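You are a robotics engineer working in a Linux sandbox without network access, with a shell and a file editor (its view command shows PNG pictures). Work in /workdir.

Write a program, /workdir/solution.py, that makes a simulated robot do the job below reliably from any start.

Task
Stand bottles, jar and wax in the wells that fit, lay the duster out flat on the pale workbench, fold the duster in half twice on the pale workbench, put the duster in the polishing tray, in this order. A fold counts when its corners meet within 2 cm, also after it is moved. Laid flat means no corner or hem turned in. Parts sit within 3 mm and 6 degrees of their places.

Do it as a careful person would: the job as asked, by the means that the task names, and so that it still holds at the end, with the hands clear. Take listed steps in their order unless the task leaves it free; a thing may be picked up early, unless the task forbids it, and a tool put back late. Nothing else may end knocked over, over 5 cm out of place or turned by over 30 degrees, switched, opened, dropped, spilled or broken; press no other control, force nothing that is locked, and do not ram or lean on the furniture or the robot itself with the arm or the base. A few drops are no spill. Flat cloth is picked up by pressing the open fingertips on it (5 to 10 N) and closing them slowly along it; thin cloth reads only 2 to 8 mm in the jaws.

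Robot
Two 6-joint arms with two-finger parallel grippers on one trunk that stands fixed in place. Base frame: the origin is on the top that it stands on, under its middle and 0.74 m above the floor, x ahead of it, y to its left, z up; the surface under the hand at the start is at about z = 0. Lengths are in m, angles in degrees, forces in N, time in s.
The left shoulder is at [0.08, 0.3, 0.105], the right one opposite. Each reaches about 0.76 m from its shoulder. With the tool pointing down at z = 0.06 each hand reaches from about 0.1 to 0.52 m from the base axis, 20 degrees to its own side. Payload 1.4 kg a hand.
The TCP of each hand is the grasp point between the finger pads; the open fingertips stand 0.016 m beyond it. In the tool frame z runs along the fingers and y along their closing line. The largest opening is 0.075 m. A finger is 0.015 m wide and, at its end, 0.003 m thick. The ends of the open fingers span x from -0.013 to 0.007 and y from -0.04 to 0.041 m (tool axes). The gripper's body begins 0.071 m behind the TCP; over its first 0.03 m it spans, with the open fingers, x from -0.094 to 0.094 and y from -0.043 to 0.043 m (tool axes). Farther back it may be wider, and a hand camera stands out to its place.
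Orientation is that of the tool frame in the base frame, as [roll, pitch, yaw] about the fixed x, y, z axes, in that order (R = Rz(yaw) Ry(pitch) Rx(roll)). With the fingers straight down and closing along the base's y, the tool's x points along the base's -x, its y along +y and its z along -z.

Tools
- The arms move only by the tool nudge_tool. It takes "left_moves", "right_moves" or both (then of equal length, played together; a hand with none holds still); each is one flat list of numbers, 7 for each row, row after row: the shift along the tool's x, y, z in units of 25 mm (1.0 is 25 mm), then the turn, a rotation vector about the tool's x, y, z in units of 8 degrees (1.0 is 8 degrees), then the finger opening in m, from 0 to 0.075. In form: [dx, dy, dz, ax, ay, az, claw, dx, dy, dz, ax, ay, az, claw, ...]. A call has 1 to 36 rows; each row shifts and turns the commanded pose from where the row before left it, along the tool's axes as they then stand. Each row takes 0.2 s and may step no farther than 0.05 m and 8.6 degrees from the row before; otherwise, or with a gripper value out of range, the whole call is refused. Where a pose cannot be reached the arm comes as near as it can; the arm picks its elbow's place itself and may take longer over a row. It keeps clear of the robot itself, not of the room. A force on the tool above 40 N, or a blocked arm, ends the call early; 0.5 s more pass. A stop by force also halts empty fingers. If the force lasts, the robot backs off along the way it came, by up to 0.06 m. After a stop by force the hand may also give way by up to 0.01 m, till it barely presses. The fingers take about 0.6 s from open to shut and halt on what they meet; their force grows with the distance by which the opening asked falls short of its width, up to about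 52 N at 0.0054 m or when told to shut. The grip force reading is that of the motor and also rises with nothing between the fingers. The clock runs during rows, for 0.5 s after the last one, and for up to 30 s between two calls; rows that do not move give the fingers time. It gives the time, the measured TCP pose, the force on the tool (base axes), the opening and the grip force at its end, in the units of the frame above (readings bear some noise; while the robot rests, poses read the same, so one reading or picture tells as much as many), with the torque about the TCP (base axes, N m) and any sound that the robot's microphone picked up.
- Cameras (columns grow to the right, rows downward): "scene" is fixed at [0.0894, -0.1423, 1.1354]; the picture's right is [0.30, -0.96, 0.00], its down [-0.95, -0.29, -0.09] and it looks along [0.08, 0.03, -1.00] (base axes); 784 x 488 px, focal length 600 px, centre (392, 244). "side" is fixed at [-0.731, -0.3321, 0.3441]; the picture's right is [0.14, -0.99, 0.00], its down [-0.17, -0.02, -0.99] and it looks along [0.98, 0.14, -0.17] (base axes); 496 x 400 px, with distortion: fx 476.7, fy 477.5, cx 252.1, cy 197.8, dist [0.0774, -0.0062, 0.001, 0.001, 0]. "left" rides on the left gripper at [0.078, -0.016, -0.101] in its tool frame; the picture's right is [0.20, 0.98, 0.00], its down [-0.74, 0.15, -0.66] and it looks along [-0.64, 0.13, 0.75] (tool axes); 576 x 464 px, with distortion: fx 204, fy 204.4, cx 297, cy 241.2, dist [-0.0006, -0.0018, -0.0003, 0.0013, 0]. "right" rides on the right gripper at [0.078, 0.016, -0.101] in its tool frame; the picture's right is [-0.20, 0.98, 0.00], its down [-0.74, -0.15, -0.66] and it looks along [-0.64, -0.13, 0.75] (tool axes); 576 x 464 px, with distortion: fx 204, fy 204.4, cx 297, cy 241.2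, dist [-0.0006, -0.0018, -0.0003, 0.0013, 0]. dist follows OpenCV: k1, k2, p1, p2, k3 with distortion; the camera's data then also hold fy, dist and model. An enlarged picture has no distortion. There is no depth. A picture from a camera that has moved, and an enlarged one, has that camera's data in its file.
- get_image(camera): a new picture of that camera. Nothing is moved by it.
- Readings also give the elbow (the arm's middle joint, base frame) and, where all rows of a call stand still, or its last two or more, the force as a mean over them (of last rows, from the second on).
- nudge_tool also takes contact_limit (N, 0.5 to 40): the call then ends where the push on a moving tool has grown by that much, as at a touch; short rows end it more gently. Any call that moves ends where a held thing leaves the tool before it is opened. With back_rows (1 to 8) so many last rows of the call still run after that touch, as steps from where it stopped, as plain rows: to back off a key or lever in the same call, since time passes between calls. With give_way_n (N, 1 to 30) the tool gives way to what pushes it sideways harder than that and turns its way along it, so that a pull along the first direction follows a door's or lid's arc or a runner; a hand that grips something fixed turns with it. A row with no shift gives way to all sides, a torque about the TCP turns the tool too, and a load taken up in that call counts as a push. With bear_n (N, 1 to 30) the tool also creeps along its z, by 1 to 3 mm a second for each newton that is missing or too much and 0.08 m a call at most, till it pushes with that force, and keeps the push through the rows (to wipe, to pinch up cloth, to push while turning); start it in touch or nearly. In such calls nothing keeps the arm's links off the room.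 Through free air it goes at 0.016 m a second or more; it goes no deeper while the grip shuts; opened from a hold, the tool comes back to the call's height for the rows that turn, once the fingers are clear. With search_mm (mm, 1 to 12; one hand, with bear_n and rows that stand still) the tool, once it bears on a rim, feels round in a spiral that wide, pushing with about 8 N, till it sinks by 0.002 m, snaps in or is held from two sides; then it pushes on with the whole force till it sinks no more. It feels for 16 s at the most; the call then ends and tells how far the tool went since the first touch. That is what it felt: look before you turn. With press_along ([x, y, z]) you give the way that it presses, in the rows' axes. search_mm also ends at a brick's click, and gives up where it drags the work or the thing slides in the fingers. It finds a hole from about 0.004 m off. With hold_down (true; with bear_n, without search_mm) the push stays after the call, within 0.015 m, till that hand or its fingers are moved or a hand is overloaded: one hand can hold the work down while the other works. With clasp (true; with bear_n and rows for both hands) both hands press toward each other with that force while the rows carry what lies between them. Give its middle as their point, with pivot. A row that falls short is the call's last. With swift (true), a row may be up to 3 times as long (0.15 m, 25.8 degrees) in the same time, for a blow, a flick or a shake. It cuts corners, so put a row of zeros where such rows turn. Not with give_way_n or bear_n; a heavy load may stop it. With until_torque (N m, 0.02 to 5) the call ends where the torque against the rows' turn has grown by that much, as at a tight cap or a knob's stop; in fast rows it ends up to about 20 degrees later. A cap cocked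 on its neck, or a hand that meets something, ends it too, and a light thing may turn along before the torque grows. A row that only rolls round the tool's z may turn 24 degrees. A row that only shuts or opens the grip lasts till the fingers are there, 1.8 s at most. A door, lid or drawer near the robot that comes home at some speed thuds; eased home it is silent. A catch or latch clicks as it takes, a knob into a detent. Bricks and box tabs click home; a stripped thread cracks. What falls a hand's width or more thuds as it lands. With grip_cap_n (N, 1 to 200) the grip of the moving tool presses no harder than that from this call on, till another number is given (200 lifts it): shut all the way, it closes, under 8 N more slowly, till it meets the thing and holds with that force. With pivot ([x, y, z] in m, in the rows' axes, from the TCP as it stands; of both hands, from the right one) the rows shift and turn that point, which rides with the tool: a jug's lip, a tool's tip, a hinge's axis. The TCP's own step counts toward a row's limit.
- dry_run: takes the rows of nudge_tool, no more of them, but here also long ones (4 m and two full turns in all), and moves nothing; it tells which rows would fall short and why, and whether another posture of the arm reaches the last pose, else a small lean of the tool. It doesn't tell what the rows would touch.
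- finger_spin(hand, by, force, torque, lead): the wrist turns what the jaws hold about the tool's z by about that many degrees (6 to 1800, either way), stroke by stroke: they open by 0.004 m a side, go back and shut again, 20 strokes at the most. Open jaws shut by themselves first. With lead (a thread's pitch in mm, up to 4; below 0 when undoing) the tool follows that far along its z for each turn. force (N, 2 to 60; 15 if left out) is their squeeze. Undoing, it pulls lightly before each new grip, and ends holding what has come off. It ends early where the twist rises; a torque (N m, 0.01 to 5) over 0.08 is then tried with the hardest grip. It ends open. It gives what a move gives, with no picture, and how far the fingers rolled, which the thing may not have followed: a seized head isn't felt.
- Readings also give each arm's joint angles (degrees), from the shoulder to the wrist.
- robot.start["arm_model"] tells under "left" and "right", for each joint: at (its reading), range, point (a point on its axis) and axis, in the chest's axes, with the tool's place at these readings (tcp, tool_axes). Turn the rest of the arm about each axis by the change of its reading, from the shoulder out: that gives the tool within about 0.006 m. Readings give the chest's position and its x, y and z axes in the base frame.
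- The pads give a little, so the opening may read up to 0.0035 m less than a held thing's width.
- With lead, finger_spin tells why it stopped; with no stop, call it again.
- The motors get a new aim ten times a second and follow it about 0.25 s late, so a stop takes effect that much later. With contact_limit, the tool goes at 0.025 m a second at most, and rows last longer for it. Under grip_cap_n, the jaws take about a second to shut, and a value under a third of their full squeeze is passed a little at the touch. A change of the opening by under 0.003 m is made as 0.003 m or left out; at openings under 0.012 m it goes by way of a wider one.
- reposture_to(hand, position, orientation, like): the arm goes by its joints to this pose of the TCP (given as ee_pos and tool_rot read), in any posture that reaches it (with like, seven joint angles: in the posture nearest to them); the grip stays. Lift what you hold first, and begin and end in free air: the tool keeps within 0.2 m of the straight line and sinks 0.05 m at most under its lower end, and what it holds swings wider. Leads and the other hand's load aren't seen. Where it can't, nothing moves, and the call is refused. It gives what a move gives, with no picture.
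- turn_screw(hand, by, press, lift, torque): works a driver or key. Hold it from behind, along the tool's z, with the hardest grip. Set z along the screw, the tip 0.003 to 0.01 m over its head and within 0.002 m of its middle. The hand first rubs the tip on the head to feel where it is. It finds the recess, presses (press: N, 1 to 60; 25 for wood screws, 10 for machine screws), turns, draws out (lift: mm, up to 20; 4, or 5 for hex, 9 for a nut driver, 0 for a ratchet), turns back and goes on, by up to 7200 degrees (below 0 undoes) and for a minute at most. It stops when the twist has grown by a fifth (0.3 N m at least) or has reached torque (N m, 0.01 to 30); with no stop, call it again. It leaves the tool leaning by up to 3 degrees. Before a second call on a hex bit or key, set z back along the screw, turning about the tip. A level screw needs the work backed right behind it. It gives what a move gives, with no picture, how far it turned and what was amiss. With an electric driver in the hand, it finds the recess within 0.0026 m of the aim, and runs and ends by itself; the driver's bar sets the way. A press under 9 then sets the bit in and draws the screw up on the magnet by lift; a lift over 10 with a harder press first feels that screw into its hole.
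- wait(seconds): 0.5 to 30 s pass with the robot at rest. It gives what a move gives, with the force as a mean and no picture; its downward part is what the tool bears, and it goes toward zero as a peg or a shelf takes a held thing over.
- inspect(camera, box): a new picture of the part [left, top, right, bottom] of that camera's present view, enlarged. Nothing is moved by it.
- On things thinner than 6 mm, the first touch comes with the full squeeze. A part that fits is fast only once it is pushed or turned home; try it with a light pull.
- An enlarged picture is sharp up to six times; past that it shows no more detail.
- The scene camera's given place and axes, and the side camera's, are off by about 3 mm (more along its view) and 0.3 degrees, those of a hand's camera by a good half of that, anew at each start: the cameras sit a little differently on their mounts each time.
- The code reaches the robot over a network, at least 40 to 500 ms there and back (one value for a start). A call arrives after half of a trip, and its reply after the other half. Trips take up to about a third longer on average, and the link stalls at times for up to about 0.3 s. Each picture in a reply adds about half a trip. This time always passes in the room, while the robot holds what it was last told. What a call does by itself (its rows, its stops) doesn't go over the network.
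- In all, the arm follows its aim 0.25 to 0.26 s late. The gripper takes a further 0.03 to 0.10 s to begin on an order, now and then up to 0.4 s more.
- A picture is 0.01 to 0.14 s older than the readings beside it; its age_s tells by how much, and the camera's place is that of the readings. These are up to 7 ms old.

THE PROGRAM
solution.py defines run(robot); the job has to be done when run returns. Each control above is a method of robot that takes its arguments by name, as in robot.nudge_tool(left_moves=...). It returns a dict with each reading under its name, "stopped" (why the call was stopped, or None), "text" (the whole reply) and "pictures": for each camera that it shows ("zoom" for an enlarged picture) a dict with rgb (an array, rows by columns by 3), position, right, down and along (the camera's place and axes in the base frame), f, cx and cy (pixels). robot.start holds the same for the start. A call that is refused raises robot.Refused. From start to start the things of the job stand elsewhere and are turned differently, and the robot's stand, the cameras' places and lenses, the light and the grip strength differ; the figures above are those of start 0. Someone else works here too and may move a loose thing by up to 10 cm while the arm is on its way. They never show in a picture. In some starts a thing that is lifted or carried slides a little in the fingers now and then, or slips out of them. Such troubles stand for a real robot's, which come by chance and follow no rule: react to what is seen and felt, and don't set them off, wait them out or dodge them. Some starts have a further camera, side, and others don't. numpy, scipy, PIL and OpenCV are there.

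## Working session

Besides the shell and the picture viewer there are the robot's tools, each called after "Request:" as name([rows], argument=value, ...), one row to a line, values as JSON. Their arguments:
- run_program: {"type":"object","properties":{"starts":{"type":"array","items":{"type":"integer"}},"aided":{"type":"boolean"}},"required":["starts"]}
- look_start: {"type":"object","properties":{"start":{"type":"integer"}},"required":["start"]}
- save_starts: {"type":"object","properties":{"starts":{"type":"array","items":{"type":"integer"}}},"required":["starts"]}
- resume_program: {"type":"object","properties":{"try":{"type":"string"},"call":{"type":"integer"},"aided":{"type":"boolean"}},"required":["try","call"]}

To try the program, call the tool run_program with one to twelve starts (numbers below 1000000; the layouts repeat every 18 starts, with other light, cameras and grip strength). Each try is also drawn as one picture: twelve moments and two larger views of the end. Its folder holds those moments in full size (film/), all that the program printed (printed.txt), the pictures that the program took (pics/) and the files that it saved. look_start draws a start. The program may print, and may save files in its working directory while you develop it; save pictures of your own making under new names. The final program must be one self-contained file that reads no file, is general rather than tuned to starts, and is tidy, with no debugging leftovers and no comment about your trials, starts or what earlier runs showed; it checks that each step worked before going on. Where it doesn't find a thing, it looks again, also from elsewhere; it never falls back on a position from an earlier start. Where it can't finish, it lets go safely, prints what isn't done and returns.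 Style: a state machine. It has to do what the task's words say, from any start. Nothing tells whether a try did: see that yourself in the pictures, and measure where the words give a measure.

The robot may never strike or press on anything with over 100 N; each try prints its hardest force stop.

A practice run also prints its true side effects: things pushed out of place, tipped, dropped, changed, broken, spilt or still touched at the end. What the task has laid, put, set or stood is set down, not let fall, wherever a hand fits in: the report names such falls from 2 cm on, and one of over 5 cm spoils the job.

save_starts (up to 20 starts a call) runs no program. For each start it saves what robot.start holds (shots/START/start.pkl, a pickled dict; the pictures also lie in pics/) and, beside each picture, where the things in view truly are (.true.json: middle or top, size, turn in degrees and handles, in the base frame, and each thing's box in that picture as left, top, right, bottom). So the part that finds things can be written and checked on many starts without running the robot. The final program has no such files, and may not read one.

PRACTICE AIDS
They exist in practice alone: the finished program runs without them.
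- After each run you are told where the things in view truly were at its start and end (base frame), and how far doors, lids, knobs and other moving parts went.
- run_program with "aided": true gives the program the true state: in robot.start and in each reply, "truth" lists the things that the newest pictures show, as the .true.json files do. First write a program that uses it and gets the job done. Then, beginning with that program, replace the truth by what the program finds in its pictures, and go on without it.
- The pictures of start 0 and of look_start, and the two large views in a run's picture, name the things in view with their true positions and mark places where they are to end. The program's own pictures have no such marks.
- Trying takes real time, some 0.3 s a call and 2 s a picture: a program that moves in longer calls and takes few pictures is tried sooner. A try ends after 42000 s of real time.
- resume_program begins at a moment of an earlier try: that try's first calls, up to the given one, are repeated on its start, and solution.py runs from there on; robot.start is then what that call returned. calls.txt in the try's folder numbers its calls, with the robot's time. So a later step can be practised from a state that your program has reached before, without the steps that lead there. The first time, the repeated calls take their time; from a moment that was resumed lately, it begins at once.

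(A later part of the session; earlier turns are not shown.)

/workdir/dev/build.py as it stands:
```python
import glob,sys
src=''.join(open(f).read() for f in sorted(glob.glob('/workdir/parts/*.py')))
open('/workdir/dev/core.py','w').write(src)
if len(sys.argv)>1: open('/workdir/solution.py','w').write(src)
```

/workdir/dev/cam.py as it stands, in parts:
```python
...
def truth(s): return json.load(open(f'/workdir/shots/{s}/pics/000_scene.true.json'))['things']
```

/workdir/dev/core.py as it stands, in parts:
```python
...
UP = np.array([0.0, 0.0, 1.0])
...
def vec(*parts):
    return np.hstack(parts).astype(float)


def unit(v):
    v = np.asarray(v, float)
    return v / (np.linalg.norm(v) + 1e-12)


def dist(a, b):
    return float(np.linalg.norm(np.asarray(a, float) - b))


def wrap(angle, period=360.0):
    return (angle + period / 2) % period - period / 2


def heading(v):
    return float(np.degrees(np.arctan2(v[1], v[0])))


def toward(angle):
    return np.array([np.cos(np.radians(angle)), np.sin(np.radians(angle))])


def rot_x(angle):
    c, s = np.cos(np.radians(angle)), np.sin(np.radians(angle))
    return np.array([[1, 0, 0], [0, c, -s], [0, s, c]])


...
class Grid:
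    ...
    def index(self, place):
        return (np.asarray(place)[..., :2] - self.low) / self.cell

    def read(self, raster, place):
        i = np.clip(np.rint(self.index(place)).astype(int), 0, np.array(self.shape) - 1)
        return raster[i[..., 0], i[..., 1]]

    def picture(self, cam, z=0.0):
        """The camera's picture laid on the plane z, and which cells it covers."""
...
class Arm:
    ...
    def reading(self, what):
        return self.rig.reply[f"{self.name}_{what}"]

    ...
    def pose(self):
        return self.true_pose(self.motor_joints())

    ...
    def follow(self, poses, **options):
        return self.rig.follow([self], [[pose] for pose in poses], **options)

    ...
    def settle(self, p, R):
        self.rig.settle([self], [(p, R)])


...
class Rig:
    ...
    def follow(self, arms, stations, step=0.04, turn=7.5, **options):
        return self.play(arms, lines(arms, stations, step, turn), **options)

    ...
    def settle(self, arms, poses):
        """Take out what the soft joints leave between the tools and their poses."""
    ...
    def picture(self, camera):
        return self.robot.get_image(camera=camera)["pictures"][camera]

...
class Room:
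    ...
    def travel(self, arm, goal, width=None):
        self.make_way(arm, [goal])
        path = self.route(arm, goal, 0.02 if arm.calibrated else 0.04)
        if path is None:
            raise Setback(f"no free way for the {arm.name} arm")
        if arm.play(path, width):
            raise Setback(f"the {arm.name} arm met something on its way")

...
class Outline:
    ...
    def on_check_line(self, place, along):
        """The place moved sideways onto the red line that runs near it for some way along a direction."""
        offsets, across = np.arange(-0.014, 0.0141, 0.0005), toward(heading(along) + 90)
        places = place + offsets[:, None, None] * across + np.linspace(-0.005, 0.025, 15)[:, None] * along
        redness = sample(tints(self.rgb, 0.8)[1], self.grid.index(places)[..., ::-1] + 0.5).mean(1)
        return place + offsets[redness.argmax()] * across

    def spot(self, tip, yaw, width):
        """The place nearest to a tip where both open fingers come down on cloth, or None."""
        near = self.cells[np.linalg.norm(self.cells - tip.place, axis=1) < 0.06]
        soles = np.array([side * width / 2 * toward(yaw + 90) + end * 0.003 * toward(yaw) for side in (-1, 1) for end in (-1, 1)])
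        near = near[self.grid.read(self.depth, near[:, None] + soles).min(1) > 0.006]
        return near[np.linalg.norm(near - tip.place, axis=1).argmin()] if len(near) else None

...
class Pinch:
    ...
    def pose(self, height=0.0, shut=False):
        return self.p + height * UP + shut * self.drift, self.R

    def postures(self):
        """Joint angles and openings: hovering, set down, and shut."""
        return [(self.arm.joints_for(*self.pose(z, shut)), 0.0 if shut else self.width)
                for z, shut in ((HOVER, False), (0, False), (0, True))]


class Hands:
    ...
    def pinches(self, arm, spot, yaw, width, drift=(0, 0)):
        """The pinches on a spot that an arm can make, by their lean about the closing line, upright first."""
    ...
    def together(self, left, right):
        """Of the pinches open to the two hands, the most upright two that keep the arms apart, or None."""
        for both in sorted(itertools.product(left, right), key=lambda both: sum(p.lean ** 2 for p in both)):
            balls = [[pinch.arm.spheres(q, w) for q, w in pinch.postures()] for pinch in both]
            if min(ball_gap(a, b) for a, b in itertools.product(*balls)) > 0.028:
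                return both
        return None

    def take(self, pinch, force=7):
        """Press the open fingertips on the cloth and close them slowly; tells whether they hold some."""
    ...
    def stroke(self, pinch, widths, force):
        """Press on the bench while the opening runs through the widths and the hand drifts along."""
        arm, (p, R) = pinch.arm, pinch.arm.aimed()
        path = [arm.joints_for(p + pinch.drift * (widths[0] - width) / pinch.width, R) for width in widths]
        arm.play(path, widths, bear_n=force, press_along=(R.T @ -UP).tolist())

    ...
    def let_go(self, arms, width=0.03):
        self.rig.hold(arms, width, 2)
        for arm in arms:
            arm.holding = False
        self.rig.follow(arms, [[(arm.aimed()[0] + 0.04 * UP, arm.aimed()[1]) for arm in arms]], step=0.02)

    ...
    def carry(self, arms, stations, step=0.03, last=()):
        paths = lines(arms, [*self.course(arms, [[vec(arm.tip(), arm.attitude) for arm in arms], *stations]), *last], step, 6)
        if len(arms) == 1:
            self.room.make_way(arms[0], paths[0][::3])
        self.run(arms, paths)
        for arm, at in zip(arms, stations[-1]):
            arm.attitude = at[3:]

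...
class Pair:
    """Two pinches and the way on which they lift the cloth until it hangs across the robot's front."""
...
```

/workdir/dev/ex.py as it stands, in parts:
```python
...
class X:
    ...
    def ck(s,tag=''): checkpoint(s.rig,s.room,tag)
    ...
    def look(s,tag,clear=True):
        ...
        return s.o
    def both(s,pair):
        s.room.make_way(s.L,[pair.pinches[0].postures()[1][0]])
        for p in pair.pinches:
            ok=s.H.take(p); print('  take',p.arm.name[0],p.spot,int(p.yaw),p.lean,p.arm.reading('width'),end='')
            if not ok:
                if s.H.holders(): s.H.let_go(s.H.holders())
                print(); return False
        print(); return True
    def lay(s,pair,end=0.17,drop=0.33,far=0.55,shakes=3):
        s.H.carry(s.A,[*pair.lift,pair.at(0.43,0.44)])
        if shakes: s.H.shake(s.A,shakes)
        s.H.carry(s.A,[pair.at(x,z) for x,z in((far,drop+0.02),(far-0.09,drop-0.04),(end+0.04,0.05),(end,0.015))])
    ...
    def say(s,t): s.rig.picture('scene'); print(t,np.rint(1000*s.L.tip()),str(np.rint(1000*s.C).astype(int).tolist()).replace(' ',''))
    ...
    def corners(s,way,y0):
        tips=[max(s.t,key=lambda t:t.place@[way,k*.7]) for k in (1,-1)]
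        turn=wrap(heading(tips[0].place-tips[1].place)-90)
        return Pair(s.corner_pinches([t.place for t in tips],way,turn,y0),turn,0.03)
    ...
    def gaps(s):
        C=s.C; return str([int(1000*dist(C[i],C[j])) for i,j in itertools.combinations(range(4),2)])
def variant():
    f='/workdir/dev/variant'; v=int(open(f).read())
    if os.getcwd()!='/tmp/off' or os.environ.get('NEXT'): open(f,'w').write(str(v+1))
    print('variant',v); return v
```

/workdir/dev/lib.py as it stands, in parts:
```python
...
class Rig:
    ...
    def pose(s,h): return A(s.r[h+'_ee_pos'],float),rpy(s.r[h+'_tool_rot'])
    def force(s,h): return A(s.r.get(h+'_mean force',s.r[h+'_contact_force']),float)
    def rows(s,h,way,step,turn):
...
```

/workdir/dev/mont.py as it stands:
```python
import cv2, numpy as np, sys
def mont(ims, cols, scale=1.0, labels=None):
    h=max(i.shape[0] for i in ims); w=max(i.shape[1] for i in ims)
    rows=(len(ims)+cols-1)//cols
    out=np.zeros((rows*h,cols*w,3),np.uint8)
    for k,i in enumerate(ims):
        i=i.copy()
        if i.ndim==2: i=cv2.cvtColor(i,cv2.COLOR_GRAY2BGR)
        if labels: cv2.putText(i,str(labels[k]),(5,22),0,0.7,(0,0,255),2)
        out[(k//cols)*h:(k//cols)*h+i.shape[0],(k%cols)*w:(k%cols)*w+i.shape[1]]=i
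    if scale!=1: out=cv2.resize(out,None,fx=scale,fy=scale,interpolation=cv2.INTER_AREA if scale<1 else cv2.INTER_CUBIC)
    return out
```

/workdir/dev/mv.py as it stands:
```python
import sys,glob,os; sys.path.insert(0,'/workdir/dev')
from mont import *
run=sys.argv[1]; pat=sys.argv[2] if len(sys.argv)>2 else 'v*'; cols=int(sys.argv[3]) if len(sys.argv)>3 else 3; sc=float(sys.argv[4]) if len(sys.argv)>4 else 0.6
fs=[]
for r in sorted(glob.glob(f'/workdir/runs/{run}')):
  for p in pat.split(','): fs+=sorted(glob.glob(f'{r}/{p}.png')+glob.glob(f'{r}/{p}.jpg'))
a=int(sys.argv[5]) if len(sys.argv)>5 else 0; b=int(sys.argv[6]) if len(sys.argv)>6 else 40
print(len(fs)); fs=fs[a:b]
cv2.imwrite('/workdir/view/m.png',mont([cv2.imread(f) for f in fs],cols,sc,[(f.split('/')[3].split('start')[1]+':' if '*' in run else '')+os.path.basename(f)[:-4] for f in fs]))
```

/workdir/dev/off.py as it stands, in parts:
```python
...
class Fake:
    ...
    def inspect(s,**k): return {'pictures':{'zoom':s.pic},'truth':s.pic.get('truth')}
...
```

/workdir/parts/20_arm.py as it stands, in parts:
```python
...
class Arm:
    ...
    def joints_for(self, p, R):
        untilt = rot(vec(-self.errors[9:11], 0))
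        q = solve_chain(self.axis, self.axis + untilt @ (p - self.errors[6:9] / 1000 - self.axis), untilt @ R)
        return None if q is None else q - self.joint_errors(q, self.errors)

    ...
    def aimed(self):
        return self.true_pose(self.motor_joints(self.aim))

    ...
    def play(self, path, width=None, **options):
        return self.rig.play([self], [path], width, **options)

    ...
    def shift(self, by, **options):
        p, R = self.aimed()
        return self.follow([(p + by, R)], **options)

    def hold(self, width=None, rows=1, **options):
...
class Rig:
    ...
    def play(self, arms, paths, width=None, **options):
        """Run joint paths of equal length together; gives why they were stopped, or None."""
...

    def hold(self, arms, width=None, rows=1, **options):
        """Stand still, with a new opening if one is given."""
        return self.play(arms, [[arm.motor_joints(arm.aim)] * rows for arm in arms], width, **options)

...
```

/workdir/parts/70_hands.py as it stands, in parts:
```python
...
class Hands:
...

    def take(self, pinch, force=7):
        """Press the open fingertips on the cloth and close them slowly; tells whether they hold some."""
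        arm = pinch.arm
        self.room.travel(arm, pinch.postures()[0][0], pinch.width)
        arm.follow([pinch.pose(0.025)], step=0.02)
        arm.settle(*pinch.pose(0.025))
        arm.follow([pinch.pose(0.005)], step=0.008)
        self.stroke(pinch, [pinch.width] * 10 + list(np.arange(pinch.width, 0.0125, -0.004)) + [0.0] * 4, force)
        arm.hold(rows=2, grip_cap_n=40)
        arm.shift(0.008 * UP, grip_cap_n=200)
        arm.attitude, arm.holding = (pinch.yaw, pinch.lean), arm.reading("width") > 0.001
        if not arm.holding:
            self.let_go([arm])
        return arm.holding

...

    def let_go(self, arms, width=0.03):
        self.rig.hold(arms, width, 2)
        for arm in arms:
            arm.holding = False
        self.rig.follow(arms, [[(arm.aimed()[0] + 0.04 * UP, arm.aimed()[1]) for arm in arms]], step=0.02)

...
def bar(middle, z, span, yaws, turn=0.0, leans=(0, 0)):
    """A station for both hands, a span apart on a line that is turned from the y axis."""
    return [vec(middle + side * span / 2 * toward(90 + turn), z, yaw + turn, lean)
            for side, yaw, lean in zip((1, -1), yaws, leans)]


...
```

View /workdir/view/m.png

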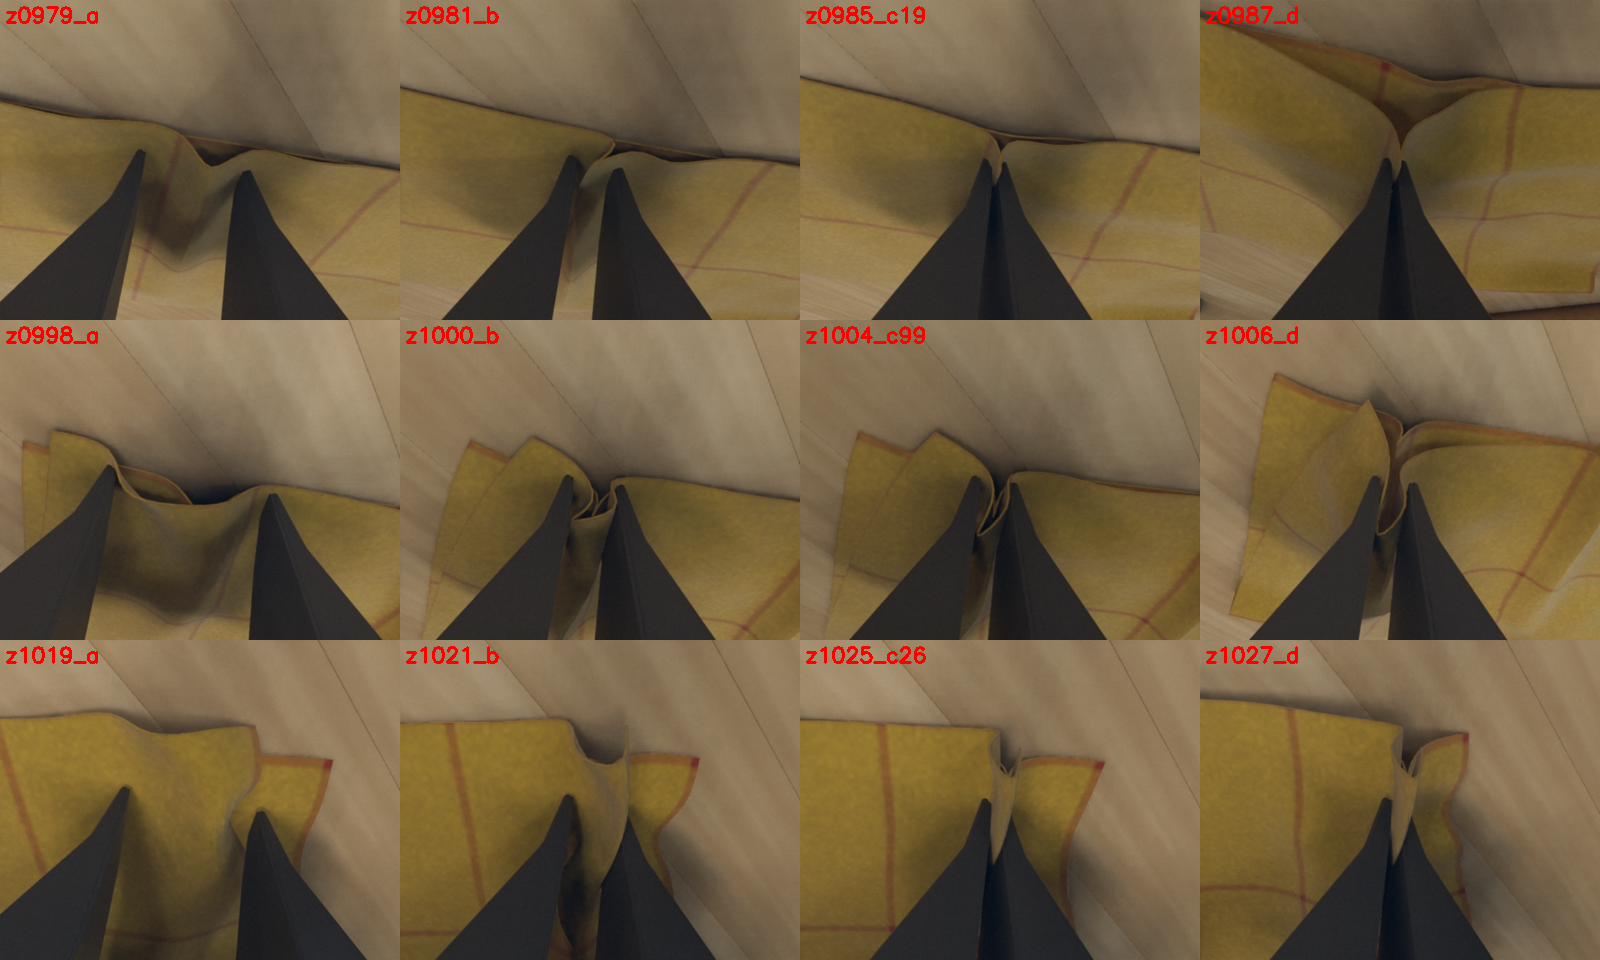

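```bash
cd /workdir; cat >> dev/ex.py <<'EOF'
def zoom(x,a,tag,box=(200,130,400,290)):
    c=x.rec.inspect(camera=a.name,box=list(box))['pictures']['zoom']; cv2.imwrite(f'z{x.rec.n:04d}_{tag}.png',cv2.resize(c['rgb'][...,::-1],(400,320)))
def fold_pick(x,ends,inset=0.015,w=0.05):
    d=unit(ends[0]-ends[1]); sp=[x.o.on_check_line(e+k*inset*d,k*d) for e,k in zip(ends,(-1,1))]
    turn=wrap(heading(sp[0]-sp[1])-90)
    P=x.H.together(*[list(x.H.pinches(a,p,turn-a.side*90,w)) for a,p in zip(x.A,sp)])
    return Pair(P,turn,0.03)
def strip_mid(x):
    q=[t.place for t in x.o.corners()]; k=int(dist(q[0],q[1])<dist(q[1],q[2]))
    return sorted([(q[k]+q[k+1])/2,(q[k+2]+q[(k+3)%4])/2],key=lambda p:-p[1])
EOF
cat > solution.py <<'EOF'
import sys; sys.path.insert(0,'/workdir/dev')
from ex import *
def run(robot):
    x=X(robot,'066_start9',970); H=x.H; x.show=0; x.look('0')
    pair=fold_pick(x,strip_mid(x),0.015,0.075); P=pair.pinches
    for p in P:
        H.take(p,11); zoom(x,p.arm,'c%d'%(1e4*p.arm.reading('width')))
    x.ck()
    mid=(P[0].spot+P[1].spot)/2; span=pair.span+0.004; leans=[p.lean for p in P]
    H.carry(x.A,[bar(mid,0.18,span,(-90,90),pair.turn,leans)],0.02); x.say('hang'); x.ck()
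    H.carry(x.A,[bar(vec(a,0.12),z,span,(-90,90),0,(25,25)) for a,z in((0.59,0.18),(0.60,0.1),(0.5,0.05),(0.33,0.03),(0.25,0.008))],0.03); x.say('laid'); x.ck()
    H.let_go(x.A,0.02); x.look('fold2'); print(x.gaps(),x.rec.truth['duster']['top_z']); x.ck()
EOF
python3 dev/off.py | tail -3
```

```text
995 fold2 [[499,-13,1],[243,238,1],[244,239,7],[495,-7,1]] 0.52 0.50 
[358, 358, 7, 6, 351, 351] 0.01
CK 995  t=1735
```

Request:
resume_program(try="066_start9", call=970, aided=true)

```text
start 9: the program ran to its end; ended at 1794 s after 31 calls; force stops 0; side effects: none; picture: runs/069_start9/film.png
truly, at the start (base frame, m): polishing tray middle [0.243, -0.012, 0.014], turned 29.0 degrees; shellac bottle middle [0.284, 0.028, 0.054], turned 29.0 degrees; oil bottle middle [0.244, -0.119, 0.046], turned 29.0 degrees; pumice jar middle [0.323, -0.065, 0.034], turned 29.0 degrees; wax stick middle [0.201, -0.029, 0.044], turned 29.0 degrees; duster middle [0.294, 0.571, 0.017], its own corners [[0.241, 0.458, 0.001], [0.215, 0.587, 0.001], [0.411, 0.645, 0.001], [0.406, 0.59, 0.001]], 27% lying open; pale workbench top [0.16, 0.345, 0.0], turned -90.0 degrees; polishing tray top [0.26, -0.043, 0.006], turned 29.0 degrees
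truly, at the end (base frame, m): polishing tray middle [0.274, -0.292, 0.014], turned 89.0 degrees; shellac bottle middle [0.259, -0.237, 0.054], turned 89.0 degrees; oil bottle middle [0.368, -0.343, 0.046], turned 89.0 degrees; pumice jar middle [0.359, -0.248, 0.034], turned 89.0 degrees; wax stick middle [0.268, -0.337, 0.044], turned 89.0 degrees; duster middle [0.315, 0.121, 0.003], its own corners [[0.423, 0.203, 0.001], [0.399, 0.184, 0.002], [0.396, 0.189, 0.001], [0.403, 0.209, 0.001]], 29% lying open; pale workbench top [0.16, 0.345, 0.0], turned -90.0 degrees; polishing tray top [0.31, -0.292, 0.006], turned 89.0 degrees
971 0 [[499,-13,1],[243,238,1],[244,239,7],[495,-7,1]] 0.52 0.50 
   !988 stopped in row 22 (right hand): the held thing left the tool; the commanded pose is now the measured one
CK 991  t=1771
hang [363. 106. 173.] [[376,114,9],[363,98,28],[355,108,30],[375,122,42]]
CK 993  t=1775
laid [261. 190.   6.] [[422,204,1],[398,185,2],[395,190,1],[401,212,1]]
CK 996  t=1784
   !997 left hand out of reach, approached as far as the arm can: row 1 (row 1: the arm can't take that pose from this posture; short by 0.0 m and 3.0 degrees)
1001 fold2 [[423,203,1],[399,184,2],[396,189,1],[403,209,1]] 0.29 0.27 
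[30, 30, 20, 5, 25, 21] 0.02
CK 1001  t=1794
```

```bash
cd /workdir; python3 dev/mv.py '069_start9' 'z*,o*fold*' 4 1
```

```text
3
```

View /workdir/view/m.png

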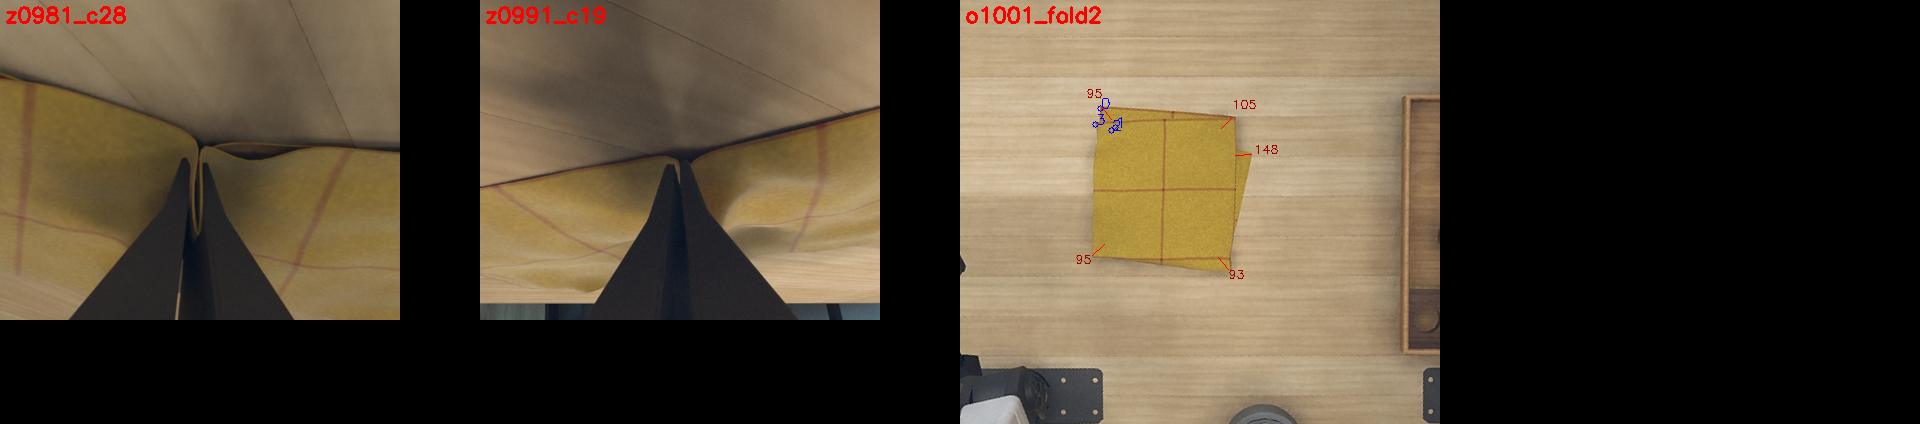

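```bash
cd /workdir; cat > solution.py <<'EOF'
import sys; sys.path.insert(0,'/workdir/dev')
from ex import *
def run(robot):
    x=X(robot,'066_start9',970); H=x.H; x.show=0; x.look('0'); v=variant(); a=x.L; w=0.075
    force,rep,roll=[(25,1,0),(11,4,0),(11,1,1.5),(11,1,-1.5)][v]
    p=fold_pick(x,strip_mid(x),0.015,w).pinches[0]; p.R=p.R@rot_x(roll); u=toward(p.yaw+90)
    x.room.travel(a,p.postures()[0][0],w); a.follow([p.pose(0.025)],step=0.02); a.settle(*p.pose(0.025)); a.follow([p.pose(0.008)],step=0.008)
    tq=lambda: (round(vec(a.reading('wrist_torque'))@p.R[:,0],2),a.reading('contact_force')[2]); print(tq())
    C0=x.C
    for ws in([w]*10,np.repeat([.072,.068,.064],rep),np.repeat([.06,.056,.052],rep),np.repeat([.048,.044,.04],rep)):
        H.stroke(p,list(ws),force); t=tq(); x.rig.picture('scene'); print(a.reading('width'),t,np.rint((x.C-C0)[[0,3,1,2],:2]@u*1000))
    zoom(x,a,'c')
EOF
echo 0 > dev/variant; python3 dev/off.py | tail -3
```

```text
0.064 (np.float64(-0.01), -1.3) [0. 0. 0. 0.]
0.052 (np.float64(-0.01), -1.3) [0. 0. 0. 0.]
0.04 (np.float64(-0.01), -1.3) [0. 0. 0. 0.]
```

Request:
resume_program(try="066_start9", call=970, aided=true)

```text
start 9: the program ran to its end; ended at 1755 s after 16 calls; force stops 0; side effects: pk cloth is still touched; picture: runs/070_start9/film.png
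truly, at the start (base frame, m): polishing tray middle [0.243, -0.012, 0.014], turned 29.0 degrees; shellac bottle middle [0.284, 0.028, 0.054], turned 29.0 degrees; oil bottle middle [0.244, -0.119, 0.046], turned 29.0 degrees; pumice jar middle [0.323, -0.065, 0.034], turned 29.0 degrees; wax stick middle [0.201, -0.029, 0.044], turned 29.0 degrees; duster middle [0.294, 0.571, 0.017], its own corners [[0.241, 0.458, 0.001], [0.215, 0.587, 0.001], [0.411, 0.645, 0.001], [0.406, 0.59, 0.001]], 27% lying open; pale workbench top [0.16, 0.345, 0.0], turned -90.0 degrees; polishing tray top [0.26, -0.043, 0.006], turned 29.0 degrees
truly, at the end (base frame, m): polishing tray middle [0.274, -0.292, 0.014], turned 89.0 degrees; shellac bottle middle [0.259, -0.237, 0.054], turned 89.0 degrees; oil bottle middle [0.368, -0.343, 0.046], turned 89.0 degrees; pumice jar middle [0.359, -0.248, 0.034], turned 89.0 degrees; wax stick middle [0.268, -0.337, 0.044], turned 89.0 degrees; duster middle [0.315, 0.059, 0.002], its own corners [[0.494, 0.012, 0.001], [0.267, 0.234, 0.001], [0.268, 0.235, 0.006], [0.489, 0.017, 0.001]], 49% lying open; pale workbench top [0.16, 0.345, 0.0], turned -90.0 degrees; polishing tray top [0.31, -0.292, 0.006], turned 89.0 degrees
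971 0 [[499,-13,1],[243,238,1],[244,239,7],[495,-7,1]] 0.52 0.50 
variant 0
(np.float64(0.05), 2.0)
0.0746 (np.float64(0.67), 24.8) [0. 0. 0. 0.]
0.0624 (np.float64(-0.08), 25.2) [-7. -8.  5.  5.]
0.0525 (np.float64(0.15), 25.3) [-15. -15.  12.  11.]
   !984 stopped in row 3 (left hand): the held thing left the tool; the commanded pose is now the measured one
0.0406 (np.float64(0.11), 8.7) [-20. -20.  20.  20.]
```

Request:
resume_program(try="066_start9", call=970, aided=true)

```text
start 9: the program ran to its end; ended at 1760 s after 16 calls; force stops 0; side effects: pk cloth is still touched; picture: runs/071_start9/film.png
truly, at the start (base frame, m): polishing tray middle [0.243, -0.012, 0.014], turned 29.0 degrees; shellac bottle middle [0.284, 0.028, 0.054], turned 29.0 degrees; oil bottle middle [0.244, -0.119, 0.046], turned 29.0 degrees; pumice jar middle [0.323, -0.065, 0.034], turned 29.0 degrees; wax stick middle [0.201, -0.029, 0.044], turned 29.0 degrees; duster middle [0.294, 0.571, 0.017], its own corners [[0.241, 0.458, 0.001], [0.215, 0.587, 0.001], [0.411, 0.645, 0.001], [0.406, 0.59, 0.001]], 27% lying open; pale workbench top [0.16, 0.345, 0.0], turned -90.0 degrees; polishing tray top [0.26, -0.043, 0.006], turned 29.0 degrees
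truly, at the end (base frame, m): polishing tray middle [0.274, -0.292, 0.014], turned 89.0 degrees; shellac bottle middle [0.259, -0.237, 0.054], turned 89.0 degrees; oil bottle middle [0.368, -0.343, 0.046], turned 89.0 degrees; pumice jar middle [0.359, -0.248, 0.034], turned 89.0 degrees; wax stick middle [0.268, -0.337, 0.044], turned 89.0 degrees; duster middle [0.316, 0.059, 0.003], its own corners [[0.496, 0.01, 0.001], [0.266, 0.235, 0.001], [0.267, 0.236, 0.006], [0.491, 0.016, 0.001]], 50% lying open; pale workbench top [0.16, 0.345, 0.0], turned -90.0 degrees; polishing tray top [0.31, -0.292, 0.006], turned 89.0 degrees
971 0 [[499,-13,1],[243,238,1],[244,239,7],[495,-7,1]] 0.52 0.50 
variant 1
(np.float64(0.05), 2.0)
0.0746 (np.float64(0.13), 12.3) [0. 0. 0. 0.]
0.0624 (np.float64(0.09), 13.6) [-7. -6.  6.  6.]
0.0502 (np.float64(0.05), 11.0) [-13. -13.  13.  13.]
0.0403 (np.float64(0.04), 12.7) [-18. -19.  19.  19.]
```

Request:
resume_program(try="066_start9", call=970, aided=true)

```text
start 9: the program ran to its end; ended at 1755 s after 16 calls; force stops 0; side effects: pk cloth is still touched; picture: runs/072_start9/film.png
truly, at the start (base frame, m): polishing tray middle [0.243, -0.012, 0.014], turned 29.0 degrees; shellac bottle middle [0.284, 0.028, 0.054], turned 29.0 degrees; oil bottle middle [0.244, -0.119, 0.046], turned 29.0 degrees; pumice jar middle [0.323, -0.065, 0.034], turned 29.0 degrees; wax stick middle [0.201, -0.029, 0.044], turned 29.0 degrees; duster middle [0.294, 0.571, 0.017], its own corners [[0.241, 0.458, 0.001], [0.215, 0.587, 0.001], [0.411, 0.645, 0.001], [0.406, 0.59, 0.001]], 27% lying open; pale workbench top [0.16, 0.345, 0.0], turned -90.0 degrees; polishing tray top [0.26, -0.043, 0.006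], turned 29.0 degrees
truly, at the end (base frame, m): polishing tray middle [0.274, -0.292, 0.014], turned 89.0 degrees; shellac bottle middle [0.259, -0.237, 0.054], turned 89.0 degrees; oil bottle middle [0.368, -0.343, 0.046], turned 89.0 degrees; pumice jar middle [0.359, -0.248, 0.034], turned 89.0 degrees; wax stick middle [0.268, -0.337, 0.044], turned 89.0 degrees; duster middle [0.318, 0.058, 0.002], its own corners [[0.497, 0.008, 0.001], [0.267, 0.235, 0.001], [0.268, 0.236, 0.006], [0.492, 0.013, 0.001]], 49% lying open; pale workbench top [0.16, 0.345, 0.0], turned -90.0 degrees; polishing tray top [0.31, -0.292, 0.006], turned 89.0 degrees
971 0 [[499,-13,1],[243,238,1],[244,239,7],[495,-7,1]] 0.52 0.50 
variant 2
(np.float64(0.01), 1.8)
0.0742 (np.float64(-0.36), 11.8) [0. 0. 0. 0.]
0.0627 (np.float64(0.04), 12.8) [-2. -2.  6.  6.]
0.0522 (np.float64(-0.04), 12.4) [-10. -10.  14.  14.]
0.039 (np.float64(0.02), 14.2) [-16. -16.  19.  19.]
```

Request:
resume_program(try="066_start9", call=970, aided=true)

```text
start 9: the program ran to its end; ended at 1755 s after 16 calls; force stops 0; side effects: pk cloth is still touched; picture: runs/073_start9/film.png
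truly, at the start (base frame, m): polishing tray middle [0.243, -0.012, 0.014], turned 29.0 degrees; shellac bottle middle [0.284, 0.028, 0.054], turned 29.0 degrees; oil bottle middle [0.244, -0.119, 0.046], turned 29.0 degrees; pumice jar middle [0.323, -0.065, 0.034], turned 29.0 degrees; wax stick middle [0.201, -0.029, 0.044], turned 29.0 degrees; duster middle [0.294, 0.571, 0.017], its own corners [[0.241, 0.458, 0.001], [0.215, 0.587, 0.001], [0.411, 0.645, 0.001], [0.406, 0.59, 0.001]], 27% lying open; pale workbench top [0.16, 0.345, 0.0], turned -90.0 degrees; polishing tray top [0.26, -0.043, 0.006], turned 29.0 degrees
truly, at the end (base frame, m): polishing tray middle [0.274, -0.292, 0.014], turned 89.0 degrees; shellac bottle middle [0.259, -0.237, 0.054], turned 89.0 degrees; oil bottle middle [0.368, -0.343, 0.046], turned 89.0 degrees; pumice jar middle [0.359, -0.248, 0.034], turned 89.0 degrees; wax stick middle [0.268, -0.337, 0.044], turned 89.0 degrees; duster middle [0.315, 0.06, 0.003], its own corners [[0.496, 0.011, 0.001], [0.263, 0.236, 0.001], [0.264, 0.237, 0.006], [0.491, 0.016, 0.001]], 50% lying open; pale workbench top [0.16, 0.345, 0.0], turned -90.0 degrees; polishing tray top [0.31, -0.292, 0.006], turned 89.0 degrees
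971 0 [[499,-13,1],[243,238,1],[244,239,7],[495,-7,1]] 0.52 0.50 
variant 3
(np.float64(0.02), 0.9)
0.0746 (np.float64(0.48), 13.1) [0. 0. 0. 0.]
0.0624 (np.float64(0.49), 13.3) [-5. -4.  2.  1.]
0.0509 (np.float64(0.16), 12.2) [-12. -12.   6.   6.]
0.04 (np.float64(0.21), 11.3) [-19. -19.  16.  16.]
```

```bash
cd /workdir; python3 dev/mv.py '07[0-3]_start9' 'z*' 4 1
```

```text
4
```

View /workdir/view/m.png

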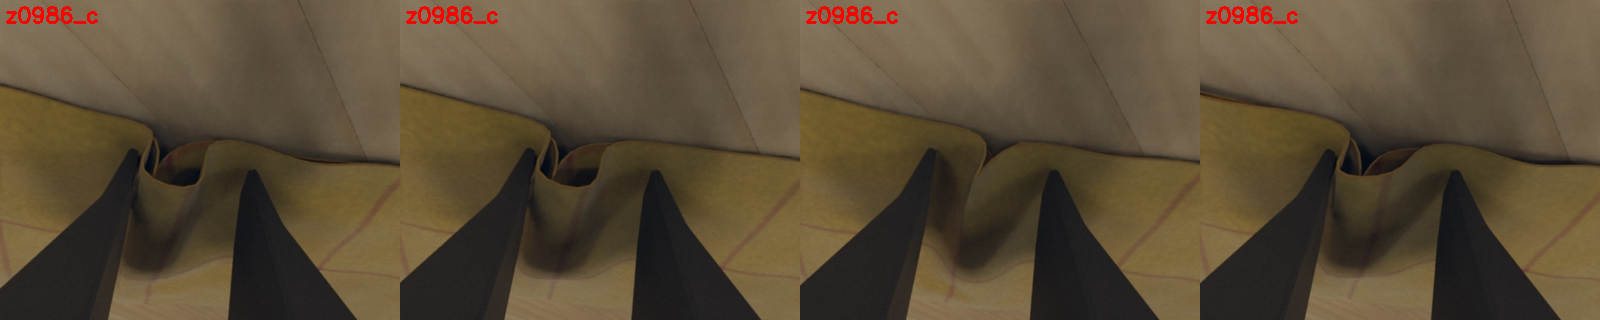

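```bash
cd /workdir; for r in 069 070 071 072 073; do ls -l --time-style=full-iso runs/${r}_start9/{v*.png,film.png} | sort -k7 | awk '{printf "%s %s; ", substr($7,1,8),substr($9,17,5)}'; echo; done; uptime
```

```text
00:00:00 film.; 06:30:23 v0971; 06:31:26 v0981; 06:32:44 v0991; 06:33:05 v0993; 06:34:13 v0996; 06:34:37 v1001; 
00:00:00 film.; 06:36:43 v0971; 06:37:03 v0979; 06:37:14 v0981; 06:37:28 v0983; 06:37:37 v0985; 06:37:39 v0986; 
00:00:00 film.; 06:40:11 v0971; 06:40:37 v0979; 06:41:06 v0981; 06:41:35 v0983; 06:41:52 v0985; 06:41:53 v0986; 
00:00:00 film.; 06:52:00 v0971; 06:52:25 v0979; 06:52:39 v0981; 06:52:54 v0983; 06:53:07 v0985; 06:53:10 v0986; 
00:00:00 film.; 07:05:26 v0971; 07:05:44 v0979; 07:05:52 v0981; 07:06:02 v0983; 07:06:15 v0985; 07:06:17 v0986; 
 07:07:32 up 11:20,  0 users,  load average: 0.02, 0.02, 0.00
```

```bash
cd /workdir; python3 - <<'EOF'
f='parts/70_hands.py'; s=open(f).read()
a=s.index('    def take(self'); b=s.index('    def let_go(self')
s=s[:a]+'''    def take(self, pinches, force=7):
        """Press the open fingertips on the cloth and close them slowly; tells whether all hold some."""
        rig, arms, width = self.rig, [pinch.arm for pinch in pinches], pinches[0].width
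        for pinch in pinches:
            self.room.travel(pinch.arm, pinch.postures()[0][0], width)
        rig.follow(arms, [[pinch.pose(0.025) for pinch in pinches]], step=0.02)
        rig.settle(arms, [pinch.pose(0.025) for pinch in pinches])
        rig.follow(arms, [[pinch.pose(0.006) for pinch in pinches]], step=0.008)
        self.stroke(pinches, [width] * 10 + list(np.arange(width, 0.0125, -0.004)) + [0.0] * 4, force)
        rig.hold(arms, rows=2, grip_cap_n=40)
        rig.shift(arms, 0.008 * UP, grip_cap_n=200)
        for arm, pinch in zip(arms, pinches):
            arm.attitude, arm.holding = (pinch.yaw, pinch.lean), arm.reading("width") > 0.001
        return all(arm.holding for arm in arms)

    def stroke(self, pinches, widths, force):
        """Press on the bench while the opening runs through the widths and the hands drift along."""
        arms, widths = [pinch.arm for pinch in pinches], np.array(widths)
        down = unit(sum(pinch.R.T @ -UP for pinch in pinches)).tolist()
        for _ in range(4):
            paths = [[pinch.arm.joints_for(p + pinch.drift * (widths[0] - width) / pinch.width, R) for width in widths]
                     for pinch, (p, R) in zip(pinches, (arm.aimed() for arm in arms))]
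            if not self.rig.play(arms, paths, widths, bear_n=force, press_along=down):
                break
            widths = widths[abs(widths - np.mean([arm.reading("width") for arm in arms])).argmin():]

    def undo(self, pinches):
        """Undo pinches on the bench: the opening fingers spread the gathered cloth again."""
        width = pinches[0].width
        self.rig.follow([pinch.arm for pinch in pinches], [[pinch.pose(0.006, shut=True) for pinch in pinches]], step=0.008)
        self.stroke(pinches, [0.0] * 8 + list(np.arange(0.013, width, 0.004)) + [width] * 2, 5)
        for pinch in pinches:
            pinch.arm.holding = False

'''+s[b:]
s=s.replace("self.rig.follow(arms, [[(arm.aimed()[0] + 0.04 * UP, arm.aimed()[1]) for arm in arms]], step=0.02)","self.rig.shift(arms, 0.04 * UP, step=0.02)")
open(f,'w').write(s)
f='parts/20_arm.py'; s=open(f).read()
s=s.replace('''        p, R = self.aimed()
        return self.follow([(p + by, R)], **options)
''','''        return self.rig.shift([self], by, **options)
''')
s=s.replace('''    def hold(self, arms,''','''    def shift(self, arms, by, **options):
        return self.follow(arms, [[(p + by, R) for p, R in (arm.aimed() for arm in arms)]], **options)

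    def hold(self, arms,''')
open(f,'w').write(s)
f='dev/ex.py'; s=open(f).read()
a=s.index("        for p in pair.pinches:\n            ok="); b=s.index("    def lay(s,pair")
s=s[:a]+'''        ok=s.H.take(pair.pinches,force); print('  take',[(p.spot.round(3).tolist(),int(p.yaw),p.lean,p.arm.reading('width')) for p in pair.pinches])
        if not ok: s.H.let_go(s.A)
        return ok
'''+s[b:]
s=s.replace("def both(s,pair):","def both(s,pair,force=7):")
open(f,'w').write(s)
EOF
python3 dev/build.py
cat > solution.py <<'EOF'
import sys; sys.path.insert(0,'/workdir/dev')
from ex import *
def run(robot):
    x=X(robot,'066_start9',970); H=x.H; x.show=0; x.look('0')
    pair=fold_pick(x,strip_mid(x),0.015,0.075); P=pair.pinches
    x.both(pair,10); x.say('shut')
    for a in x.A: zoom(x,a,'c')
    mid=(P[0].spot+P[1].spot)/2; span=pair.span+0.004; leans=[p.lean for p in P]
    H.carry(x.A,[bar(mid,0.18,span,(-90,90),pair.turn,leans)],0.02); x.say('hang')
    lay=lambda: H.carry(x.A,[bar(vec(a,0.12),z,span,(-90,90),0,(25,25)) for a,z in((0.58,0.18),(0.59,0.1),(0.5,0.05),(0.33,0.03),(0.27,0.01))],0.03)
    lay(); x.say('laid'); x.ck()
    H.let_go(x.A,0.02); x.look('fold2'); print(x.gaps(),x.rec.truth['duster']['top_z']); x.ck()
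    try:
        q=sorted(sorted([t.place for t in x.o.corners()],key=lambda p:p[0])[:2],key=lambda p:-p[1]); turn=wrap(heading(q[0]-q[1])-90); u=toward(turn); w=0.075
        P=H.together(*[list(H.pinches(a,p-a.side*0.02*toward(turn+90)+(w/2+0.012)*u,turn-a.side*90,w,u*w/2)) for a,p in zip(x.A,q)]); pair=Pair(P,turn,0)
        x.both(pair,10); x.say('shut')
        for a in x.A: zoom(x,a,'c')
        mid=(P[0].end+P[1].end)/2; span=pair.span+0.004; leans=[p.lean for p in P]
        H.carry(x.A,[bar(mid,0.15,span,(-90,90),pair.turn,leans)],0.02); x.say('hang')
        lay(); x.say('laid'); H.let_go(x.A,0.03); x.look('moved'); print(x.gaps(),x.rec.truth['duster']['top_z'])
    except Exception as e: print(repr(e))
EOF
python3 dev/off.py | tail -8
```

```text
shut [361. 105.  14.] [[499,-13,1],[243,238,1],[244,239,7],[495,-7,1]]
hang [363. 106. 180.] [[499,-13,1],[243,238,1],[244,239,7],[495,-7,1]]
laid [270. 195.  10.] [[499,-13,1],[243,238,1],[244,239,7],[495,-7,1]]
CK 987  t=1735
992 fold2 [[499,-13,1],[243,238,1],[244,239,7],[495,-7,1]] 0.52 0.50 
[358, 358, 7, 6, 351, 351] 0.01
CK 992  t=1735
TypeError("'NoneType' object is not iterable")
```

Request:
resume_program(try="066_start9", call=970, aided=true)

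```text
start 9: the program ran to its end; ended at 1836 s after 48 calls; force stops 0; side effects: none; picture: runs/074_start9/film.png
truly, at the start (base frame, m): polishing tray middle [0.243, -0.012, 0.014], turned 29.0 degrees; shellac bottle middle [0.284, 0.028, 0.054], turned 29.0 degrees; oil bottle middle [0.244, -0.119, 0.046], turned 29.0 degrees; pumice jar middle [0.323, -0.065, 0.034], turned 29.0 degrees; wax stick middle [0.201, -0.029, 0.044], turned 29.0 degrees; duster middle [0.294, 0.571, 0.017], its own corners [[0.241, 0.458, 0.001], [0.215, 0.587, 0.001], [0.411, 0.645, 0.001], [0.406, 0.59, 0.001]], 27% lying open; pale workbench top [0.16, 0.345, 0.0], turned -90.0 degrees; polishing tray top [0.26, -0.043, 0.006], turned 29.0 degrees
truly, at the end (base frame, m): polishing tray middle [0.274, -0.292, 0.014], turned 89.0 degrees; shellac bottle middle [0.259, -0.237, 0.054], turned 89.0 degrees; oil bottle middle [0.368, -0.343, 0.046], turned 89.0 degrees; pumice jar middle [0.359, -0.248, 0.034], turned 89.0 degrees; wax stick middle [0.268, -0.337, 0.044], turned 89.0 degrees; duster middle [0.305, 0.117, 0.011], its own corners [[0.415, 0.162, 0.001], [0.379, 0.17, 0.001], [0.35, 0.201, 0.007], [0.377, 0.194, 0.001]], 22% lying open; pale workbench top [0.16, 0.345, 0.0], turned -90.0 degrees; polishing tray top [0.31, -0.292, 0.006], turned 89.0 degrees
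971 0 [[499,-13,1],[243,238,1],[244,239,7],[495,-7,1]] 0.52 0.50 
  take [([0.362, 0.105], -134, 20, 0.0026), ([0.26, 0.0], 45, 30, 0.0022)]
shut [360. 106.   6.] [[481,3,1],[271,219,1],[273,219,5],[470,19,1]]
hang [361. 104. 173.] [[365,69,1],[369,107,29],[362,120,29],[364,109,41]]
laid [281. 189.   6.] [[448,158,1],[408,166,1],[330,209,4],[417,190,1]]
CK 990  t=1777
995 fold2 [[450,159,1],[410,165,1],[332,208,6],[416,189,1]] 0.27 0.26 
[40, 127, 45, 89, 24, 86] 0.023
CK 995  t=1791
  take [([0.305, 0.185], -94, 25, 0.0051), ([0.294, 0.051], 85, 30, 0.0029)]
shut [335. 180.  10.] [[455,170,1],[415,173,1],[333,201,0],[415,199,1]]
hang [346. 179. 146.] [[368,171,25],[366,175,62],[358,194,76],[359,192,82]]
laid [285. 184.   7.] [[405,168,1],[369,175,1],[343,203,2],[367,195,1]]
1018 moved [[415,162,1],[379,170,1],[350,201,7],[377,194,1]] 0.22 0.21 
[36, 76, 49, 42, 24, 28] 0.044
```

```bash
cd /workdir; python3 dev/mv.py '074_start9' 'z*,o*fold*,o*mov*' 4 1
```

```text
6
```

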